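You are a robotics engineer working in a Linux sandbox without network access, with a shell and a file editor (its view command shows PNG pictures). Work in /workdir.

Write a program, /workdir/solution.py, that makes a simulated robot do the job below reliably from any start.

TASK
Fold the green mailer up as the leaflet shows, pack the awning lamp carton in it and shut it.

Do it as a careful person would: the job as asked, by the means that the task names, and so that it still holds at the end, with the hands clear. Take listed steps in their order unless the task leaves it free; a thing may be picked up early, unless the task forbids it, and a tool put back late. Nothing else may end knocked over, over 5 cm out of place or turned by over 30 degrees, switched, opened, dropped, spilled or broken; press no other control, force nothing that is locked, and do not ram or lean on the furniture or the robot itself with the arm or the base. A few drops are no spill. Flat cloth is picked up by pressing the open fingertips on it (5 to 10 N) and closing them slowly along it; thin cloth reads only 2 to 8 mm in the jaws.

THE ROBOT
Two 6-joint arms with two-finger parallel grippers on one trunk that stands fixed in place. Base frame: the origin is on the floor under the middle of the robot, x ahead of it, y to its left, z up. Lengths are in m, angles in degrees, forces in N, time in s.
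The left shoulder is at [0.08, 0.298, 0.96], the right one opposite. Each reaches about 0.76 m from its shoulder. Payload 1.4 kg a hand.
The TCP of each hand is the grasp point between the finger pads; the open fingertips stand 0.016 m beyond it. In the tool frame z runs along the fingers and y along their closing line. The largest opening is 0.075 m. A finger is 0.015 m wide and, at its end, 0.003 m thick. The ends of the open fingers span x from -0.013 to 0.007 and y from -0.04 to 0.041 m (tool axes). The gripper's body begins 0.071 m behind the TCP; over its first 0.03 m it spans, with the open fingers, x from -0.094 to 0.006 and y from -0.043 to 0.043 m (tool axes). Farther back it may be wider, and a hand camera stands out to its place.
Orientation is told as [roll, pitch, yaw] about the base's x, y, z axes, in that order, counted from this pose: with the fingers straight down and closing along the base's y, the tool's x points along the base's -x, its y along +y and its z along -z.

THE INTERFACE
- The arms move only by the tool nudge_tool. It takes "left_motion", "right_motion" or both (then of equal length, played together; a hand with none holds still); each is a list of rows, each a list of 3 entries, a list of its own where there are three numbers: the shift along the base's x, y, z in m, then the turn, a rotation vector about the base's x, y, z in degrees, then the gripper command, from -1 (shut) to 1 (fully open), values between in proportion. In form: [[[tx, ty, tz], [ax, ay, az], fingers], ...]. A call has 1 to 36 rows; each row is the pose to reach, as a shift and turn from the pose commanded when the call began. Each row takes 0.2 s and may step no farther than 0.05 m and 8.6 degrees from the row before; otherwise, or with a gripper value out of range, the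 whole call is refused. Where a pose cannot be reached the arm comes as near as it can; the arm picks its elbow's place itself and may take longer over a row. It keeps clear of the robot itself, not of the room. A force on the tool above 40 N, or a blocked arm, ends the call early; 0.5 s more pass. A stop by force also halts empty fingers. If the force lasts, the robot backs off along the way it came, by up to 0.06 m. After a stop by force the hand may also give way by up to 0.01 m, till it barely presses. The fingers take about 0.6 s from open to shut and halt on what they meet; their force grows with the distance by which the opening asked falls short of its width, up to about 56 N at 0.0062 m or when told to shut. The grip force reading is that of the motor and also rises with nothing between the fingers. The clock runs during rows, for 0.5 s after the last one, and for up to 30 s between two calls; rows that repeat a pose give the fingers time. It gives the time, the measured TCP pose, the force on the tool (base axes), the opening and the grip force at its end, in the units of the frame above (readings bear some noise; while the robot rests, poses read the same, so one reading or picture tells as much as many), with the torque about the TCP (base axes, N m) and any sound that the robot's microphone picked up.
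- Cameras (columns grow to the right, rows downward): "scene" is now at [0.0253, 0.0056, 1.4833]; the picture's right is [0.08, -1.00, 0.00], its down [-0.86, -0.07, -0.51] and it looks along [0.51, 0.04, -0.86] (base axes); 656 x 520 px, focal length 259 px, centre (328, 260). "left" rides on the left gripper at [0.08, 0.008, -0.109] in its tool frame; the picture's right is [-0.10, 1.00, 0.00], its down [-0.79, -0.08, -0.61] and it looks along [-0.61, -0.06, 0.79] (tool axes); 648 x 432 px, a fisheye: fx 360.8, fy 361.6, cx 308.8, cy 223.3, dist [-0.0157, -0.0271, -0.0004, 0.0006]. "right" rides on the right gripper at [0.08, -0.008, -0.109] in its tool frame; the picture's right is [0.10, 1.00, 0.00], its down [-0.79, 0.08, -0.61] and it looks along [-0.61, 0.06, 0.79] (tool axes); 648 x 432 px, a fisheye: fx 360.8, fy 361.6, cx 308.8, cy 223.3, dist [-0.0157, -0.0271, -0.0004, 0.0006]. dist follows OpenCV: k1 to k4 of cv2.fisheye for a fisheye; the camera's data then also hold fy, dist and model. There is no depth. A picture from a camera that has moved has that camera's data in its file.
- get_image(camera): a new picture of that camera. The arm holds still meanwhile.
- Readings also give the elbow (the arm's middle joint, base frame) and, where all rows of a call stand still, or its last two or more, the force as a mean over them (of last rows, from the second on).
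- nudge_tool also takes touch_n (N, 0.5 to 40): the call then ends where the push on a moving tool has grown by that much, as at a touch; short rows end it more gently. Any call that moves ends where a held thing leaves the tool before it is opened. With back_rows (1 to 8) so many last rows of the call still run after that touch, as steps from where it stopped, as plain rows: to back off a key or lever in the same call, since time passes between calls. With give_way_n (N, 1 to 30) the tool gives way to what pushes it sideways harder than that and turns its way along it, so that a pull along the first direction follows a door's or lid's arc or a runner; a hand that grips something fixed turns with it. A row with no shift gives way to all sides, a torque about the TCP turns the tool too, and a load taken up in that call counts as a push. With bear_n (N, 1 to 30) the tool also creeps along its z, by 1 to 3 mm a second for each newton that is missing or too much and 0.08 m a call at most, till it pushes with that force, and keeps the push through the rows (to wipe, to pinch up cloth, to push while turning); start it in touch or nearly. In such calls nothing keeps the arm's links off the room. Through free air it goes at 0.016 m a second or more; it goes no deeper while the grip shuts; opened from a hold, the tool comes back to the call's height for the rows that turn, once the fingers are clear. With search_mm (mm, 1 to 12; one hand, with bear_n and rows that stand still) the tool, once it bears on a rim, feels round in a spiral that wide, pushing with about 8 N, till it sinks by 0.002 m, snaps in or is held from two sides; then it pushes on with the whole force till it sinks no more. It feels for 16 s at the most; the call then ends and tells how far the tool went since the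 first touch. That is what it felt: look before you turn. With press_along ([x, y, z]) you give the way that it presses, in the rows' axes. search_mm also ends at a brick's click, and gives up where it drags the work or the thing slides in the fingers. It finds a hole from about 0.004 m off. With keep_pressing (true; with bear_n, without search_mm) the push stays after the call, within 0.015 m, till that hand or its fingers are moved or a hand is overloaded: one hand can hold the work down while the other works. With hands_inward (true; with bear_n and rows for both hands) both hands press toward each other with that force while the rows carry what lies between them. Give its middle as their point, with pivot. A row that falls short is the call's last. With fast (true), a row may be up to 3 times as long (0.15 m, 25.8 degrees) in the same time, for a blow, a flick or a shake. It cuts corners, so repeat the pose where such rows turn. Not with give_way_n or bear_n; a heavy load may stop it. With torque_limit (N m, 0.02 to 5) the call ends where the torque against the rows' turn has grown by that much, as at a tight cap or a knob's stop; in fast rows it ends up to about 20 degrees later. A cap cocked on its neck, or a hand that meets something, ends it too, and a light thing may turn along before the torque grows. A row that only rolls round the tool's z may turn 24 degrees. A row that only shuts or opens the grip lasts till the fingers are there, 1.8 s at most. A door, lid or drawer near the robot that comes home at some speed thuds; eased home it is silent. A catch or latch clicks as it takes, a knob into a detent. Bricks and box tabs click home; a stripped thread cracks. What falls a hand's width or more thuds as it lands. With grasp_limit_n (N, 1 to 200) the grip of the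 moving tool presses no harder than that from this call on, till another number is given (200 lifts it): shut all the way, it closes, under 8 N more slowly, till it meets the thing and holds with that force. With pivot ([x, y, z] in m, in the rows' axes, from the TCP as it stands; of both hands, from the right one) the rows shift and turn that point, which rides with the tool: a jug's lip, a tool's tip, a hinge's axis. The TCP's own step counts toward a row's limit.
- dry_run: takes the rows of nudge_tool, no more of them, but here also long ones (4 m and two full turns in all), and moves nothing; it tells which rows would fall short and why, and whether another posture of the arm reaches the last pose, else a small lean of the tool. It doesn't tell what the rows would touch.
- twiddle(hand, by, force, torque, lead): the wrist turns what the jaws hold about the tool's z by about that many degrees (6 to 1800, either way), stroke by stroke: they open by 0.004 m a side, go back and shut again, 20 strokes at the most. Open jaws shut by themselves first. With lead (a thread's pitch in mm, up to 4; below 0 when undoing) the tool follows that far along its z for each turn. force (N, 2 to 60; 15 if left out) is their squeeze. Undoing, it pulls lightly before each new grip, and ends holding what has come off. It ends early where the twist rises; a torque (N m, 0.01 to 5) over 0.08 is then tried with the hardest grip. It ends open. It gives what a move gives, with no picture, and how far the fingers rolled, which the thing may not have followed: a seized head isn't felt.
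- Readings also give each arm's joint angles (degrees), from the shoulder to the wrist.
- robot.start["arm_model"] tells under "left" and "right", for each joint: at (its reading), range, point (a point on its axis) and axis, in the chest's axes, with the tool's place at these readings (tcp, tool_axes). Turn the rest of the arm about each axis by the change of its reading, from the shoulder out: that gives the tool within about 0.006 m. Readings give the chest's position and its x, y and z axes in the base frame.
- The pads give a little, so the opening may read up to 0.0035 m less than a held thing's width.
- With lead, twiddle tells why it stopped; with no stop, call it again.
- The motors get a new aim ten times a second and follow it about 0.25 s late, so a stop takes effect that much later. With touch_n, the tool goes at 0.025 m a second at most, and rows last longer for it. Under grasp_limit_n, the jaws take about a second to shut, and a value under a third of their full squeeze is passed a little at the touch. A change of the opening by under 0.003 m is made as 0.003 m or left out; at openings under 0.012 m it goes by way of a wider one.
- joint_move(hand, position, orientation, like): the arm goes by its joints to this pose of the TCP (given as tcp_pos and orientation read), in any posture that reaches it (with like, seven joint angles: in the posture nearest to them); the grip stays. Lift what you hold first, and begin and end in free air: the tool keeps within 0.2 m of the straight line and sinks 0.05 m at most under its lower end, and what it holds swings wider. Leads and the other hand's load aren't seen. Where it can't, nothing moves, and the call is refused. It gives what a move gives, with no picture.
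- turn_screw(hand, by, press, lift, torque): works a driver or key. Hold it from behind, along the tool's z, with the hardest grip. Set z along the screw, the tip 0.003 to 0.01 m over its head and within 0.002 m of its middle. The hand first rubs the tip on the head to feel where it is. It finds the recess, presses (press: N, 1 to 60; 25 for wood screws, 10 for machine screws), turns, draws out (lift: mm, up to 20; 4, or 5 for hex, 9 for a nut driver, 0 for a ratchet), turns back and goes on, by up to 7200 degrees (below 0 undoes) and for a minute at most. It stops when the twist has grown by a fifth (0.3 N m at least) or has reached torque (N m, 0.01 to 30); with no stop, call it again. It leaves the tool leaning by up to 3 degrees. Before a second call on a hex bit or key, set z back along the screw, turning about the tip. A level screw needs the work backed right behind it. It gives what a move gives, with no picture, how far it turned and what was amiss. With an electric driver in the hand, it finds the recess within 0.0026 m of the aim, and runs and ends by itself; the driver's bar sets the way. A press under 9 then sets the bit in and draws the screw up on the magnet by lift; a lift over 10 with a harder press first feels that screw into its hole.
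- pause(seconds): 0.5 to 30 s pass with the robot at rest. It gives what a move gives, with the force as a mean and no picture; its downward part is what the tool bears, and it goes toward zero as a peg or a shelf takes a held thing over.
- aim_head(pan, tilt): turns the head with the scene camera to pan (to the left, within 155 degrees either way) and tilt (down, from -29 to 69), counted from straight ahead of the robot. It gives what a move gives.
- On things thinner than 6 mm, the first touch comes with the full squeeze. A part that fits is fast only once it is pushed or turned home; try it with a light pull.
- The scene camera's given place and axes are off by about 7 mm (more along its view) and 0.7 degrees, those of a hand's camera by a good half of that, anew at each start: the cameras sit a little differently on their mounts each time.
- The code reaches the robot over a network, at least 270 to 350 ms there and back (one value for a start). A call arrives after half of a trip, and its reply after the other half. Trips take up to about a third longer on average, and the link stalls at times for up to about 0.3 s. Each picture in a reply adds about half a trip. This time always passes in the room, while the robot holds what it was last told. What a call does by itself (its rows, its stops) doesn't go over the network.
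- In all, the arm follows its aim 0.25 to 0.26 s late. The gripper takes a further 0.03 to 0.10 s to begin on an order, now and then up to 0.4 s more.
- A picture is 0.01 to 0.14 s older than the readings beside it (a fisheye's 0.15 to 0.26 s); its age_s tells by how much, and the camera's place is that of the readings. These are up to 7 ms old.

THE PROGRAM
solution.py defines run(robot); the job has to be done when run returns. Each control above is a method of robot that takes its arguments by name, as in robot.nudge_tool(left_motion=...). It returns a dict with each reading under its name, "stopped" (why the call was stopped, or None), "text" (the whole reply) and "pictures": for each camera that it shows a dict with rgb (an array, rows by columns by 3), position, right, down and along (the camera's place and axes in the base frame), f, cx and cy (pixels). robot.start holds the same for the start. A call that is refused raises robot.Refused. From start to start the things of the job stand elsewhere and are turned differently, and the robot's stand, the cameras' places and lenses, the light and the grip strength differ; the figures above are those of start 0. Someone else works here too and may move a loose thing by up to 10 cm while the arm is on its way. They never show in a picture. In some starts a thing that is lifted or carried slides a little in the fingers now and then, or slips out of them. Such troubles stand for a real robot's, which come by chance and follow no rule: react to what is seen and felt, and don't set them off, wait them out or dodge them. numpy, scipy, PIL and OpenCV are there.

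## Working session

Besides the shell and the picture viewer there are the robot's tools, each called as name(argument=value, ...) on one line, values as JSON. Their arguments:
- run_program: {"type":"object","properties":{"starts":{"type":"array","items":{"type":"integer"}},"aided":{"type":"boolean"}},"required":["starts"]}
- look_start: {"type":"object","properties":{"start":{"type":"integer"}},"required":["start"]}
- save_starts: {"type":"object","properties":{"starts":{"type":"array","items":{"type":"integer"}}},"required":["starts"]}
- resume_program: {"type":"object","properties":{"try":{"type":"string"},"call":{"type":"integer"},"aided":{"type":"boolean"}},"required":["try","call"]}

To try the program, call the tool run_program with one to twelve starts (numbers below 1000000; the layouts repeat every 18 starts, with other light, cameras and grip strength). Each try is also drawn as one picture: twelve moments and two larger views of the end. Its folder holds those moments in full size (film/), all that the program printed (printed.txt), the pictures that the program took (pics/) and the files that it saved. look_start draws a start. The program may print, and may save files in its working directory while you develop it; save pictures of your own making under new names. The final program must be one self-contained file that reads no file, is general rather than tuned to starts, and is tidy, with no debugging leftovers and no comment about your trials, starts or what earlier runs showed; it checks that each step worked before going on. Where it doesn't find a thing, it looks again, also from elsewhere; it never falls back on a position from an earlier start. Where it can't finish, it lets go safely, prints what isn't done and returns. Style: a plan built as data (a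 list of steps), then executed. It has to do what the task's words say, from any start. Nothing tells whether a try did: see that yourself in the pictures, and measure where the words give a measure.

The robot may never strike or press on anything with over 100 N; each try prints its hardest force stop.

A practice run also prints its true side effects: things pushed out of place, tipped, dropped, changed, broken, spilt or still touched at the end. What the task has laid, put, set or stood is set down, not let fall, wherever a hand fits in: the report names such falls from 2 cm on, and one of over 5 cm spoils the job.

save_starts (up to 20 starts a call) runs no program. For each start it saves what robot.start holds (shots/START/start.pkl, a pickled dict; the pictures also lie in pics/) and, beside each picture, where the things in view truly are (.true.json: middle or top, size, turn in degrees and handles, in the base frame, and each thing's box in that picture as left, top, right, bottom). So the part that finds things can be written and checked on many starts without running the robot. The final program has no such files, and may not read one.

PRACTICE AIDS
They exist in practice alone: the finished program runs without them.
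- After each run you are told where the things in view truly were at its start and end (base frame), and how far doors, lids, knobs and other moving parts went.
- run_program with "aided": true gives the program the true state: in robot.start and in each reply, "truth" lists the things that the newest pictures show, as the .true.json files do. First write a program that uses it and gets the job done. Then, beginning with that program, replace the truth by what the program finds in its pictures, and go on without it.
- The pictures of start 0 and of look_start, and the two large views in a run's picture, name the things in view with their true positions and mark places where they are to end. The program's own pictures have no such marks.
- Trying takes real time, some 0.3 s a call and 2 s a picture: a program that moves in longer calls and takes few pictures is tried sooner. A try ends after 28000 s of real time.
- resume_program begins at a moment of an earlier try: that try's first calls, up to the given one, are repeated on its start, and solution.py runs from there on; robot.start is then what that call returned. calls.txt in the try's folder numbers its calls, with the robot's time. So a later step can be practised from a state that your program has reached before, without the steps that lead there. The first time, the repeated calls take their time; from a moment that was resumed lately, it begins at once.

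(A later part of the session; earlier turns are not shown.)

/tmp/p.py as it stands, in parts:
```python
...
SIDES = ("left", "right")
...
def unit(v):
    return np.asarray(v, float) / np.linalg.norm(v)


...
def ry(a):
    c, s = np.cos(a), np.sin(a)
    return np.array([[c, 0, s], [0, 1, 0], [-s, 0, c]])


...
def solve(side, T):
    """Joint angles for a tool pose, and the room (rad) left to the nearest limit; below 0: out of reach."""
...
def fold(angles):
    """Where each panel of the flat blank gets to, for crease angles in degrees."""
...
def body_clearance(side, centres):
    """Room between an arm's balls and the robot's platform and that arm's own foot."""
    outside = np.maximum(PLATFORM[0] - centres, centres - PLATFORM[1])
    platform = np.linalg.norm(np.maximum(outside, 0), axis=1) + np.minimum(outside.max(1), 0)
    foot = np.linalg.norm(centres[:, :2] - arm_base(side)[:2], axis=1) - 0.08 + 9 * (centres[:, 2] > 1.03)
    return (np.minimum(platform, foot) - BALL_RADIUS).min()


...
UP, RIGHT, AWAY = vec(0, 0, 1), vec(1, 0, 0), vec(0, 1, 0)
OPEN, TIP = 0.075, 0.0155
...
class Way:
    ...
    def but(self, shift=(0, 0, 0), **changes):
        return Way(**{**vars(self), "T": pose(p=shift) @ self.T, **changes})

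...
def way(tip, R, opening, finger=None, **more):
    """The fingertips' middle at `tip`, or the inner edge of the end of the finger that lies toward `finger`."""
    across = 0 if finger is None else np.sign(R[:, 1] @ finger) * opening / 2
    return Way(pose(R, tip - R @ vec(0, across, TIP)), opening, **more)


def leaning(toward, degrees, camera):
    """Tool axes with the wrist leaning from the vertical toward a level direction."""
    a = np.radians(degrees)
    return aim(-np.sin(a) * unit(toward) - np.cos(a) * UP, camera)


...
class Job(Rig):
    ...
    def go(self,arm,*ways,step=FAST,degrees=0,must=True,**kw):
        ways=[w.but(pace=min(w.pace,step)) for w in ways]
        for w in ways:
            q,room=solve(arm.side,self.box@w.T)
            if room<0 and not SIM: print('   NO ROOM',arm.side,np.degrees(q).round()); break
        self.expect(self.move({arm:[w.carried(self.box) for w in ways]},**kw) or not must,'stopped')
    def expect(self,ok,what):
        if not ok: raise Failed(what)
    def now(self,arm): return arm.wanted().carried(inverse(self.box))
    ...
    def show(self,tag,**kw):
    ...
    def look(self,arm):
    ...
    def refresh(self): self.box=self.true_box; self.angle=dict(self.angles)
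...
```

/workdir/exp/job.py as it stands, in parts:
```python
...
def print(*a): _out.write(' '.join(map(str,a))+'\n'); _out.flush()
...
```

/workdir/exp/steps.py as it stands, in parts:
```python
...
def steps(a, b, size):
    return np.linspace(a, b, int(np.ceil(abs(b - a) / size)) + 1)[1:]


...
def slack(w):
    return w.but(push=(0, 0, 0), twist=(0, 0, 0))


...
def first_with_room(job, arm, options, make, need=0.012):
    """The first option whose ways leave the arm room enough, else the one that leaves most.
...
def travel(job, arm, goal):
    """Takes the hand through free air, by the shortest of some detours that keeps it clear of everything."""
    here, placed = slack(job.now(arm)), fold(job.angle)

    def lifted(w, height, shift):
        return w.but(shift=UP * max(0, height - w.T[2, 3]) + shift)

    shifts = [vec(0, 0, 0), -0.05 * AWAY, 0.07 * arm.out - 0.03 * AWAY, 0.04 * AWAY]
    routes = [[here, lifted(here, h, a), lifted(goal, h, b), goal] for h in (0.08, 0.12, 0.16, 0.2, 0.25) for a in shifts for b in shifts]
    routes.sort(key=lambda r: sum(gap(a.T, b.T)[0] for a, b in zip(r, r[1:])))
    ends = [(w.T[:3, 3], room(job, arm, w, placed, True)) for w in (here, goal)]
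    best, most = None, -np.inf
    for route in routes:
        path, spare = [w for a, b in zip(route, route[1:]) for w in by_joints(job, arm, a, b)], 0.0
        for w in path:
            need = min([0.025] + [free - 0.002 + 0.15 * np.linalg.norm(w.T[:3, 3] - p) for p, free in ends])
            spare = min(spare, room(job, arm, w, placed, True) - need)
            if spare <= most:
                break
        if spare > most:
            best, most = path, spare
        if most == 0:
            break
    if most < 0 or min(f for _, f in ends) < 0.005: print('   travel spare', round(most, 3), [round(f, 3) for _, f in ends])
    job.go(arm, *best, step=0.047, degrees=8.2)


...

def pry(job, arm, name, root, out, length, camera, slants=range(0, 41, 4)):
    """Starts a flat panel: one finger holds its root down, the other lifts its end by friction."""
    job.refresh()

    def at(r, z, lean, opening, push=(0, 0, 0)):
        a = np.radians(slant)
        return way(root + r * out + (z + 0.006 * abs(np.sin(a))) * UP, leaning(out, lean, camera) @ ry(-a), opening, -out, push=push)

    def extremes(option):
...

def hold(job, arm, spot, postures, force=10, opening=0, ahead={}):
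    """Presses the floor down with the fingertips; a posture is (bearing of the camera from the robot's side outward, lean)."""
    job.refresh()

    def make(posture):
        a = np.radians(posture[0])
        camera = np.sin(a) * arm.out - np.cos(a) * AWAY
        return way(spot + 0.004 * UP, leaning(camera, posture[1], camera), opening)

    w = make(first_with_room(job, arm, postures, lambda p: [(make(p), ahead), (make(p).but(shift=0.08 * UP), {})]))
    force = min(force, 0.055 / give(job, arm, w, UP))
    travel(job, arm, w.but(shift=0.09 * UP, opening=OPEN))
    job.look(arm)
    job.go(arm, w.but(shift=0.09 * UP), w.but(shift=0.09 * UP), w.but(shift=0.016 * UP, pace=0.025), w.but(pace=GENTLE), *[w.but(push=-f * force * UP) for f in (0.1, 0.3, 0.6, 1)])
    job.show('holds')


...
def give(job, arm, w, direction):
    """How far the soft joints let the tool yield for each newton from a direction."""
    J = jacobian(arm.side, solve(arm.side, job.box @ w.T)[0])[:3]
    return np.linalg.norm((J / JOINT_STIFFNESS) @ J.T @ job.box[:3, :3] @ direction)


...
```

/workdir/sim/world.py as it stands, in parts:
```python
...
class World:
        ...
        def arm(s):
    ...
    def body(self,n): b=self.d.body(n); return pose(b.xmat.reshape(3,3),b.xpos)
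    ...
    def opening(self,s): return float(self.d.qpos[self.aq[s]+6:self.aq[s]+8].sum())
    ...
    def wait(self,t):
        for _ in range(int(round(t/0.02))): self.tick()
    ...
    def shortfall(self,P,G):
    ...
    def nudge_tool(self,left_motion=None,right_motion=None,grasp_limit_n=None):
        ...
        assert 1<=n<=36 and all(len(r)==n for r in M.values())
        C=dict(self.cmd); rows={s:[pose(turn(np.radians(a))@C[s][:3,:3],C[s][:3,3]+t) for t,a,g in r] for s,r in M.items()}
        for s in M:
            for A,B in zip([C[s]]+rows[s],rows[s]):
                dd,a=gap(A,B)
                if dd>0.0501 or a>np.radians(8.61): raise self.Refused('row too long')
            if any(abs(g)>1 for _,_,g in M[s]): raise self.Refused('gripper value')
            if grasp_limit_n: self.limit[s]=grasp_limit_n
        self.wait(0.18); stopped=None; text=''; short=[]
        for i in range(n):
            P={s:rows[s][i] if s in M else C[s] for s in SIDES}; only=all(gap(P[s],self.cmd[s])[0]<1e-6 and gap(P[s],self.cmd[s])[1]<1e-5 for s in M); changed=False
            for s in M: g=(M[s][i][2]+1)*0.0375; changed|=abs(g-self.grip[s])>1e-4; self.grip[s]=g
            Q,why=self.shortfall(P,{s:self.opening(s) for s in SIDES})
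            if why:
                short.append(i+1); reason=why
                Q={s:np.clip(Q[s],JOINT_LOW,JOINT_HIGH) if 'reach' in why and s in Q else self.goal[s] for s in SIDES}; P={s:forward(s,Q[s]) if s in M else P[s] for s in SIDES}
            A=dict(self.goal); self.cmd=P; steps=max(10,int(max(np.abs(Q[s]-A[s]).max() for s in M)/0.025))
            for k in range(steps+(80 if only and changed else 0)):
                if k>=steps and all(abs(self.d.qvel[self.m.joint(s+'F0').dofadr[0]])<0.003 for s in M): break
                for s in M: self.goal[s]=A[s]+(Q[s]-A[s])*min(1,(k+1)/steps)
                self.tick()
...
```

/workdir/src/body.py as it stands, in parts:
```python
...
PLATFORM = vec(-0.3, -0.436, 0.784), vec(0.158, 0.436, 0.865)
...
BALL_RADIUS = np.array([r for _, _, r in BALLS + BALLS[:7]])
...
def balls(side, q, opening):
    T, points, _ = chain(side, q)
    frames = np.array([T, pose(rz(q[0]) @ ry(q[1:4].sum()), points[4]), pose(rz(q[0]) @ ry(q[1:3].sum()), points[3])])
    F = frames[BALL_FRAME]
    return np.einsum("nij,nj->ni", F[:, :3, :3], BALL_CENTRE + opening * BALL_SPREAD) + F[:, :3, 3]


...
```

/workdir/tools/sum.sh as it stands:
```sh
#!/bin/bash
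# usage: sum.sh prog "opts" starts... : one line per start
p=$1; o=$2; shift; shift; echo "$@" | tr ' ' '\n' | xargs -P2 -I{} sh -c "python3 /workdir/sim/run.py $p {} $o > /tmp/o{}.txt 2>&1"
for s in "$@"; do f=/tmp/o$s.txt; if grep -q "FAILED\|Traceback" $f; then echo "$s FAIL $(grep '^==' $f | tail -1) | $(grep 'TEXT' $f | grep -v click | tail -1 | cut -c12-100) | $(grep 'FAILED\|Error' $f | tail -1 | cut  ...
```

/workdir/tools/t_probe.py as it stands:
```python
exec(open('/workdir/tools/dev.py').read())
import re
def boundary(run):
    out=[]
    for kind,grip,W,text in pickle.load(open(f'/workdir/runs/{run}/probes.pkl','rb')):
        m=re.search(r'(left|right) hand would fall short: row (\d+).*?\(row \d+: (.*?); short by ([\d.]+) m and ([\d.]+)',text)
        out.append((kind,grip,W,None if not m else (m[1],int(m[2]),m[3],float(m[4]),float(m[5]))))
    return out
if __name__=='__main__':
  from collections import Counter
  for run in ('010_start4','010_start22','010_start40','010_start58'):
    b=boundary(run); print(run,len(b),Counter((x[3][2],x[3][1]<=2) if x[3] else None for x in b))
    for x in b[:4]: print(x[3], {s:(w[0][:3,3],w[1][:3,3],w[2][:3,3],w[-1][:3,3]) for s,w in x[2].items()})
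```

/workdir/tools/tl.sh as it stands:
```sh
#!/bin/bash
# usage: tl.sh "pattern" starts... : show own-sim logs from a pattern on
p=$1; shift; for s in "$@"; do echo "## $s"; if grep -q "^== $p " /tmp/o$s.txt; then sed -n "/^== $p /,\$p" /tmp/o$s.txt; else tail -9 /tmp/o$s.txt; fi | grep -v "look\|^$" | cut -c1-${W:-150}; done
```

```bash
cd /workdir && cat > tools/t_clear2.py <<'EOF'
__name__='x'
exec(open('/workdir/tools/t_probe.py').read())
exec(open('/workdir/src/body.py').read())
from scipy.optimize import least_squares
D=[]
for run,s in [('020_start3','left')]+[(r,'right') for r in ('010_start4','010_start22','010_start40','010_start58')]:
    for kind,grip,W,b in boundary(run):
        if list(W)!=[s]: continue
        if not b: D.append((s,W[s][-1],grip,0,run)); continue
        if b[1]<=2 or b[4]>0.5 or 'body' not in b[2]: continue
        T=W[s][b[1]-1].copy(); d=unit(W[s][1][:3,3]-W[s][0][:3,3]); T[:3,3]-=d*b[3]; D.append((s,T,grip,1+(d[2]<-0.5),run))
pickle.dump(D,open('/tmp/D.pkl','wb'))
for tag in ('020','010'):
  for kind in (0,1,2):
    out={}
    for s,T,g,k,run in D:
        if k!=kind or not run.startswith(tag): continue
        c=balls(s,solve(s,T)[0],(g+1)*0.0375); o=np.maximum(PLATFORM[0]-c,c-PLATFORM[1]); d=np.linalg.norm(np.maximum(o,0),axis=1)+np.minimum(o.max(1),0)-BALL_RADIUS
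        i=d.argmin(); out.setdefault(i if i<23 else i-23,[]).append(d[i]*1e3)
    print(tag,kind,{int(i):(len(v),round(np.median(v)),round(min(v)),round(max(v))) for i,v in sorted(out.items())})
EOF
python3 tools/t_clear2.py
```

```text
020 0 {0: (3, -3, -7, -1), 9: (1, 72, 72, 72), 12: (3, 35, 14, 38), 16: (16, -5, -14, 6), 19: (1, 19, 19, 19)}
020 1 {0: (2, 9, 0, 19), 1: (18, 6, -5, 44), 2: (5, -2, -5, 29), 3: (6, 5, -2, 7), 4: (27, 5, -3, 64), 5: (1, 26, 26, 26), 6: (1, 0, 0, 0), 7: (11, 20, 14, 39), 8: (12, 18, 10, 24), 9: (4, 22, 16, 24), 10: (11, 22, 12, 26), 12: (3, -2, -4, 0), 16: (63, -2, -15, 28)}
020 2 {0: (17, 8, -9, 58), 1: (12, 31, 3, 76), 2: (4, 25, -1, 26), 3: (2, -3, -4, -2), 4: (4, 32, 9, 33), 5: (1, 25, 25, 25), 7: (3, 18, 14, 20), 15: (1, -8, -8, -8), 16: (28, -12, -15, 8)}
010 0 {}
010 1 {0: (35, 5, -2, 44), 1: (28, 3, -1, 41), 2: (7, 1, -2, 1), 3: (31, 3, -4, 6), 4: (73, 4, -1, 33), 5: (5, -1, -4, 0), 6: (4, 2, -1, 3), 7: (22, -1, -5, 7), 8: (13, 1, -3, 35), 9: (18, 1, -5, 5), 10: (4, -1, -5, 1), 11: (2, -1, -1, -1), 12: (10, -1, -9, 4), 13: (4, -1, -5, 3), 15: (6, -9, -14, 19), 16: (82, -3, -15, 45)}
010 2 {}
```

```bash
cd /workdir && sed -i 's/(g+1)\*0.0375); o=/0.075 if tag=="020" else (g+1)*0.0375); o=/' tools/t_clear2.py && cat >> tools/t_clear2.py <<'EOF'
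for s,T,g,k,run in D:
    if k==0 or run[:3]!='020': continue
    q=solve(s,T)[0]; c=balls(s,q,0.075); d=body_clearance(s,c)
    if d>0.016: print(round(d*1e3),g,k,T[:3,3].round(3),np.degrees(q).round())
EOF
python3 tools/t_clear2.py | head -30
```

```text
020 0 {0: (3, -3, -7, -1), 3: (1, 70, 70, 70), 12: (3, 35, 14, 38), 16: (16, -5, -14, 6), 19: (1, 19, 19, 19)}
020 1 {0: (2, 1, 0, 2), 1: (21, 4, -5, 57), 2: (6, -2, -5, 2), 3: (18, 4, -2, 7), 4: (55, 5, -3, 23), 5: (2, 11, 9, 12), 6: (2, 1, 0, 2), 12: (3, -2, -4, 0), 16: (55, -3, -15, 28)}
020 2 {0: (22, -6, -9, 56), 1: (9, 5, 1, 44), 2: (3, -1, -2, 0), 3: (2, -3, -4, -2), 4: (6, 3, -3, 9), 6: (2, 2, 2, 2), 15: (1, -8, -8, -8), 16: (27, -12, -15, 0)}
010 0 {}
010 1 {0: (35, 5, -2, 44), 1: (28, 3, -1, 41), 2: (7, 1, -2, 1), 3: (31, 3, -4, 6), 4: (73, 4, -1, 33), 5: (5, -1, -4, 0), 6: (4, 2, -1, 3), 7: (22, -1, -5, 7), 8: (13, 1, -3, 35), 9: (18, 1, -5, 5), 10: (4, -1, -5, 1), 11: (2, -1, -1, -1), 12: (10, -1, -9, 4), 13: (4, -1, -5, 3), 15: (6, -9, -14, 19), 16: (82, -3, -15, 45)}
010 2 {}
```

```bash
cd /workdir
python3 - <<'EOF'
s=open('exp/steps.py').read()
a=s.index('def pry('); b=s.index('def hold(')
new='''def pry(job, arm, name, root, out, length, camera, slants=range(0, 41, 4), level=2.0):
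    """Starts a flat panel: one finger holds its root down, the other lifts its end by friction."""
    job.refresh()
    width = length + 0.0015

    def at(option, r, z, lean, push=(0, 0, 0), opening=width):
        a = np.radians(option[1])
        return way(root + r * out + (z + 0.006 * abs(np.sin(a))) * UP, leaning(out, lean, camera) @ ry(-a), opening, out if lean > 0 else -out, push=push)

    option = first_with_room(job, arm, [(tilt, slant) for tilt in (40, 34) for slant in slants], lambda o: [
        (w, {}) for w in (at(o, length, 0.06, 6), at(o, length, 0, 6), at(o, length, 0, 2, -11 * UP), at(o, 0, 0, -o[0], -11 * UP), at(o, 0, 0.04, -o[0], opening=OPEN))])
    travel(job, arm, at(option, length + 0.007, 0.05, level + 4))
    job.look(arm)
    job.go(arm, at(option, length + 0.007, 0.02, level + 4), step=0.02)
    job.look(arm)
    press = -min(14, *(0.054 / give(job, arm, at(option, 0, 0, a), UP) for a in (-1, -option[0]))) * UP
    job.go(arm, at(option, length + 0.007, 0.005, level + 4), at(option, length + 0.007, 0, level + 4), at(option, length + 0.007, 0, level + 4, -3.5 * UP),
           at(option, length - 0.002, 0, level + 4, -3.5 * UP - 2.5 * out), *[at(option, length - 0.002, 0, level + 4 * (1 - t), t * press - out) for t in (0.5, 0.75, 1, 1)], step=0.004)
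    job.show('levelled')
    tilted = [at(option, -0.0035, 0.003 + 0.0025 * np.sin(np.radians(a)), -a, press).but(opening=0) for a in np.linspace(0, option[0], 11)]
    job.go(arm, job.now(arm).but(opening=0), *tilted, grip=round(-0.45 * press[2], 1), must=False); print('   press', press[2].round(1), option)
    job.show('tilted')
    here = job.now(arm).but(opening=OPEN)
    here = here.but(shift=(OPEN - width) / 2 * np.sign(here.T[:3, 1] @ out) * here.T[:3, 1])
    job.go(arm, here.but(push=0.5 * here.push), slack(here).but(shift=0.005 * UP), slack(here).but(shift=0.04 * UP), at(option, 0, 0.07, -10, opening=OPEN), grip=200)
    job.show('pried')
    job.refresh()
    if job.angle[name] < 8 and level != -0.5:
        return pry(job, arm, name, root, out, length, camera, slants, {2.0: 4.0, 4.0: -0.5}[level])
    job.expect(job.angle[name] > 8, 'pry')


'''
s=s[:a]+new+s[b:]
s=s.replace('''    travel(job, arm, w.but(shift=0.09 * UP, opening=OPEN))
    job.look(arm)
    job.go(arm, w.but(shift=0.09 * UP), w.but(shift=0.09 * UP), w.but(shift=0.016 * UP, pace=0.025),''','''    travel(job, arm, w.but(shift=0.07 * UP))
    job.look(arm)
    job.go(arm, w.but(shift=0.016 * UP, pace=0.025),''')
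s=s.replace('''    here, placed = slack(job.now(arm)), fold(job.angle)
''','''    if goal.opening < arm.opening - 0.01:
        job.go(arm, slack(job.now(arm)).but(opening=goal.opening), grip=200)
    here, placed = slack(job.now(arm)), fold(job.angle)
''')
open('exp/steps.py','w').write(s)
s=open('sim/world.py').read()
s=s.replace("        self.wait(0.18); stopped=None; text=''; short=[]\n","        self.wait(0.18); stopped=None; text=''; short=[]; G0={s:self.opening(s) for s in SIDES}\n").replace("Q,why=self.shortfall(P,{s:self.opening(s) for s in SIDES})","Q,why=self.shortfall(P,G0)")
open('sim/world.py','w').write(s)
EOF
tools/bx.sh /tmp/p.py exp/steps.py exp/x6.py; tools/sum.sh /tmp/p.py "film=0" 4 22 40 58; tools/tl.sh 1 4 | cut -c1-140 | head -18; grep -h "pried\|option.* -\|spare -" /tmp/o{22,40,58}.txt | cut -c1-100
```

```text
4 FAIL == 11 sweep right right outer | stopped in row 1 (right): 16 N, lag 0.080 R inner|R4:15 floor|L1:9 floor|L4:9 floor|table | [54] FAILED stopped 135s @433,86,-110 l[-16,-4,6]w0 r[181,-5,11]w0 RO=4 RT=42
22 FAIL == 11 sweep right right outer | stopped in row 9 (right): 9 N, lag 0.079 floor|L1:8 R front ear|R outer:7 L outer|table:7 | [53] FAILED stopped 135s @455,85,-118 l[-17,-4,6]w0 r[179,-8,6]w0 front=82 RO=3 RT=43 RI=30
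40 FAIL == 11 sweep right right outer | stopped in row 2 (right): 39 N, lag 0.041 R1|table:20 R inner|R2:12 floor|L1:8 floor|L4:8 | [53] FAILED stopped 133s @434,78,-111 l[-18,-5,6]w0 r[222,-3,2]w0 
58 FAIL == 11 sweep right right outer | stopped in row 1 (right): 14 N, lag 0.084 R inner|R4:12 floor|L1:8 floor|L4:8 floor|table | [54] FAILED stopped 137s @451,97,-120 l[-16,-3,6]w0 r[179,-6,14]w0 RO=8 RT=40 RI=28
## 4
== 1 pry right right inner
   option 4 of 20 0.014
[7] levelled 13s @423,80,-110 r[215,-1,4]w62 
   press -14.0 (40, 20)
[8] tilted 16s @423,80,-110 r[201,-1,25]w55 RI=41
[9] pried 19s @424,81,-110 r[220,-1,77]w75 RT=-3 RI=15
== 2 park right 
== 3 pry left front
   option 6 of 8 0.005
[16] levelled 35s @424,81,-110 l[-35,-104,5]w64 
   press -14.0 (34, 20)
[17] tilted 38s @424,81,-110 l[-35,-93,24]w56 front=36
[18] pried 40s @429,79,-111 l[-34,-108,80]w75 front=10
== 4 stand_by left 
== 5 hold right 
[23] holds 53s @429,80,-111 l[-241,-38,153]w75 r[70,20,7]w0 
== 6 staged left 
[9] pried 19s @424,84,-111 r[221,2,78]w75 RT=-3 RI=15
[18] pried 41s @430,81,-112 l[-34,-109,78]w75 front=10
   option 1 of 9 -0.002
[9] pried 19s @423,85,-111 r[220,5,79]w75 RT=-3 RI=14
[18] pried 40s @428,83,-112 l[-33,-109,78]w75 front=10
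   option 0 of 9 -0.002
[9] pried 19s @422,86,-111 r[222,7,78]w75 RT=-3 RI=14
[18] pried 40s @430,83,-112 l[-34,-113,77]w75 front=10
   option 0 of 9 -0.002
```

```bash
cd /workdir && ls -la . exp src tools sim | head -120
```

```text
.:
total 108
drwxr-xr-x 11 agent agent  4096 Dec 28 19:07 .
drwxr-xr-x 22 root  root   4096 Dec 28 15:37 ..
drwxr-xr-x  2 agent agent  4096 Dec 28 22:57 exp
drwxr-xr-x  2 agent agent  4096 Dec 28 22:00 out
drwxr-xr-x  2 agent agent  4096 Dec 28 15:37 pics
drwxr-xr-x 68 agent agent  4096 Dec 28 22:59 runs
drwxr-xr-x 30 agent agent  4096 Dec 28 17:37 shots
drwxr-xr-x  2 agent agent  4096 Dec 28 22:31 sim
-rw-r--r--  1 agent agent 57258 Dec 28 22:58 solution.py
drwxr-xr-x  2 agent agent  4096 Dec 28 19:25 src
drwxr-xr-x  3 agent agent  4096 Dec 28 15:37 start0
drwxr-xr-x  2 agent agent  4096 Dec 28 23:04 tools

exp:
total 184
drwxr-xr-x  2 agent agent  4096 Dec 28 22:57 .
drwxr-xr-x 11 agent agent  4096 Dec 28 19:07 ..
-rw-r--r--  1 agent agent  1818 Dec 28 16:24 basic.py
-rw-r--r--  1 agent agent  1615 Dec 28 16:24 e1.py
-rw-r--r--  1 agent agent  1702 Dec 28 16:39 e2.py
-rw-r--r--  1 agent agent  2066 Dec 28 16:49 e3.py
-rw-r--r--  1 agent agent  2111 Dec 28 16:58 e4.py
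-rw-r--r--  1 agent agent  3585 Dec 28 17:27 e5.py
-rw-r--r--  1 agent agent  2465 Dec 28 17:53 e6.py
-rw-r--r--  1 agent agent  4079 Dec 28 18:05 e7.py
-rw-r--r--  1 agent agent  2646 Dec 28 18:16 e8.py
-rw-r--r--  1 agent agent  2480 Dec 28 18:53 e9.py
-rw-r--r--  1 agent agent   135 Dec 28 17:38 fs.py
-rw-r--r--  1 agent agent  7470 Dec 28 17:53 hands.py
-rw-r--r--  1 agent agent  5931 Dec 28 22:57 job.py
-rw-r--r--  1 agent agent  1796 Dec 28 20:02 m1.py
-rw-r--r--  1 agent agent  1622 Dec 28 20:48 m1p.py
-rw-r--r--  1 agent agent  1760 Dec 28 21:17 m2.py
-rw-r--r--  1 agent agent  2341 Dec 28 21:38 m3.py
-rw-r--r--  1 agent agent  2830 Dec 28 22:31 m4.py
-rw-r--r--  1 agent agent   163 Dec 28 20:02 r1.py
-rw-r--r--  1 agent agent 20783 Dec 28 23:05 steps.py
-rw-r--r--  1 agent agent 20235 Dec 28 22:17 steps_c8.py
-rw-r--r--  1 agent agent 23597 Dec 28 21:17 steps_old6.py
-rw-r--r--  1 agent agent  1122 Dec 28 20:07 x1.py
-rw-r--r--  1 agent agent   591 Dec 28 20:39 x2.py
-rw-r--r--  1 agent agent   392 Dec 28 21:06 x3.py
-rw-r--r--  1 agent agent  1272 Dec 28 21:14 x4.py
-rw-r--r--  1 agent agent   884 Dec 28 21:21 x5.py
-rw-r--r--  1 agent agent  3030 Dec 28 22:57 x6.py

sim:
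total 44
drwxr-xr-x  2 agent agent  4096 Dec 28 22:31 .
drwxr-xr-x 11 agent agent  4096 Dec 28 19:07 ..
-rw-r--r--  1 agent agent  1183 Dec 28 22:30 run.py
-rw-r--r--  1 agent agent  4688 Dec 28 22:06 states.json
-rw-r--r--  1 agent agent 20590 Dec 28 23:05 world.py

src:
total 48
drwxr-xr-x  2 agent agent 4096 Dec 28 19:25 .
drwxr-xr-x 11 agent agent 4096 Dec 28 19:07 ..
-rw-r--r--  1 agent agent 2494 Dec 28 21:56 body.py
-rw-r--r--  1 agent agent 1777 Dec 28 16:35 cam.py
-rw-r--r--  1 agent agent 6956 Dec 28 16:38 fit.py
-rw-r--r--  1 agent agent 4158 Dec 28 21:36 kin.py
-rw-r--r--  1 agent agent 3403 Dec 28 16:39 model.py
-rw-r--r--  1 agent agent 6267 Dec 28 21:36 motion.py
-rw-r--r--  1 agent agent 2855 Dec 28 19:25 mount.py

tools:
total 92
drwxr-xr-x  2 agent agent 4096 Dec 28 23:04 .
drwxr-xr-x 11 agent agent 4096 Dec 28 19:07 ..
-rwxr-xr-x  1 agent agent  111 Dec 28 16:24 build.sh
-rwxr-xr-x  1 agent agent  179 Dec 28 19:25 bx.sh
-rw-r--r--  1 agent agent 1502 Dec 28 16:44 dev.py
-rw-r--r--  1 agent agent 1483 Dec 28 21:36 dry.py
-rw-r--r--  1 agent agent 1337 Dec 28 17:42 fake.py
-rw-r--r--  1 agent agent  883 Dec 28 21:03 lg.py
-rwxr-xr-x  1 agent agent  180 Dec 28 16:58 lg.sh
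-rw-r--r--  1 agent agent  810 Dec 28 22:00 mont.py
-rwxr-xr-x  1 agent agent  296 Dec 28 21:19 par.sh
-rwxr-xr-x  1 agent agent  551 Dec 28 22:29 sum.sh
-rw-r--r--  1 agent agent 3068 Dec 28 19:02 t_clear.py
-rw-r--r--  1 agent agent 1360 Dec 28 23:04 t_clear2.py
-rw-r--r--  1 agent agent  897 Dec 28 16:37 t_col.py
-rw-r--r--  1 agent agent 1143 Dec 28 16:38 t_fit.py
-rw-r--r--  1 agent agent  865 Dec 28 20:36 t_force.py
-rw-r--r--  1 agent agent  850 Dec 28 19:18 t_layouts.py
-rw-r--r--  1 agent agent  469 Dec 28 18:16 t_lean.py
-rw-r--r--  1 agent agent 1054 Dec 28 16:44 t_mount.py
-rw-r--r--  1 agent agent 1126 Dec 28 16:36 t_outline.py
-rw-r--r--  1 agent agent  748 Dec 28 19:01 t_probe.py
-rwxr-xr-x  1 agent agent  284 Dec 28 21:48 tl.sh
```

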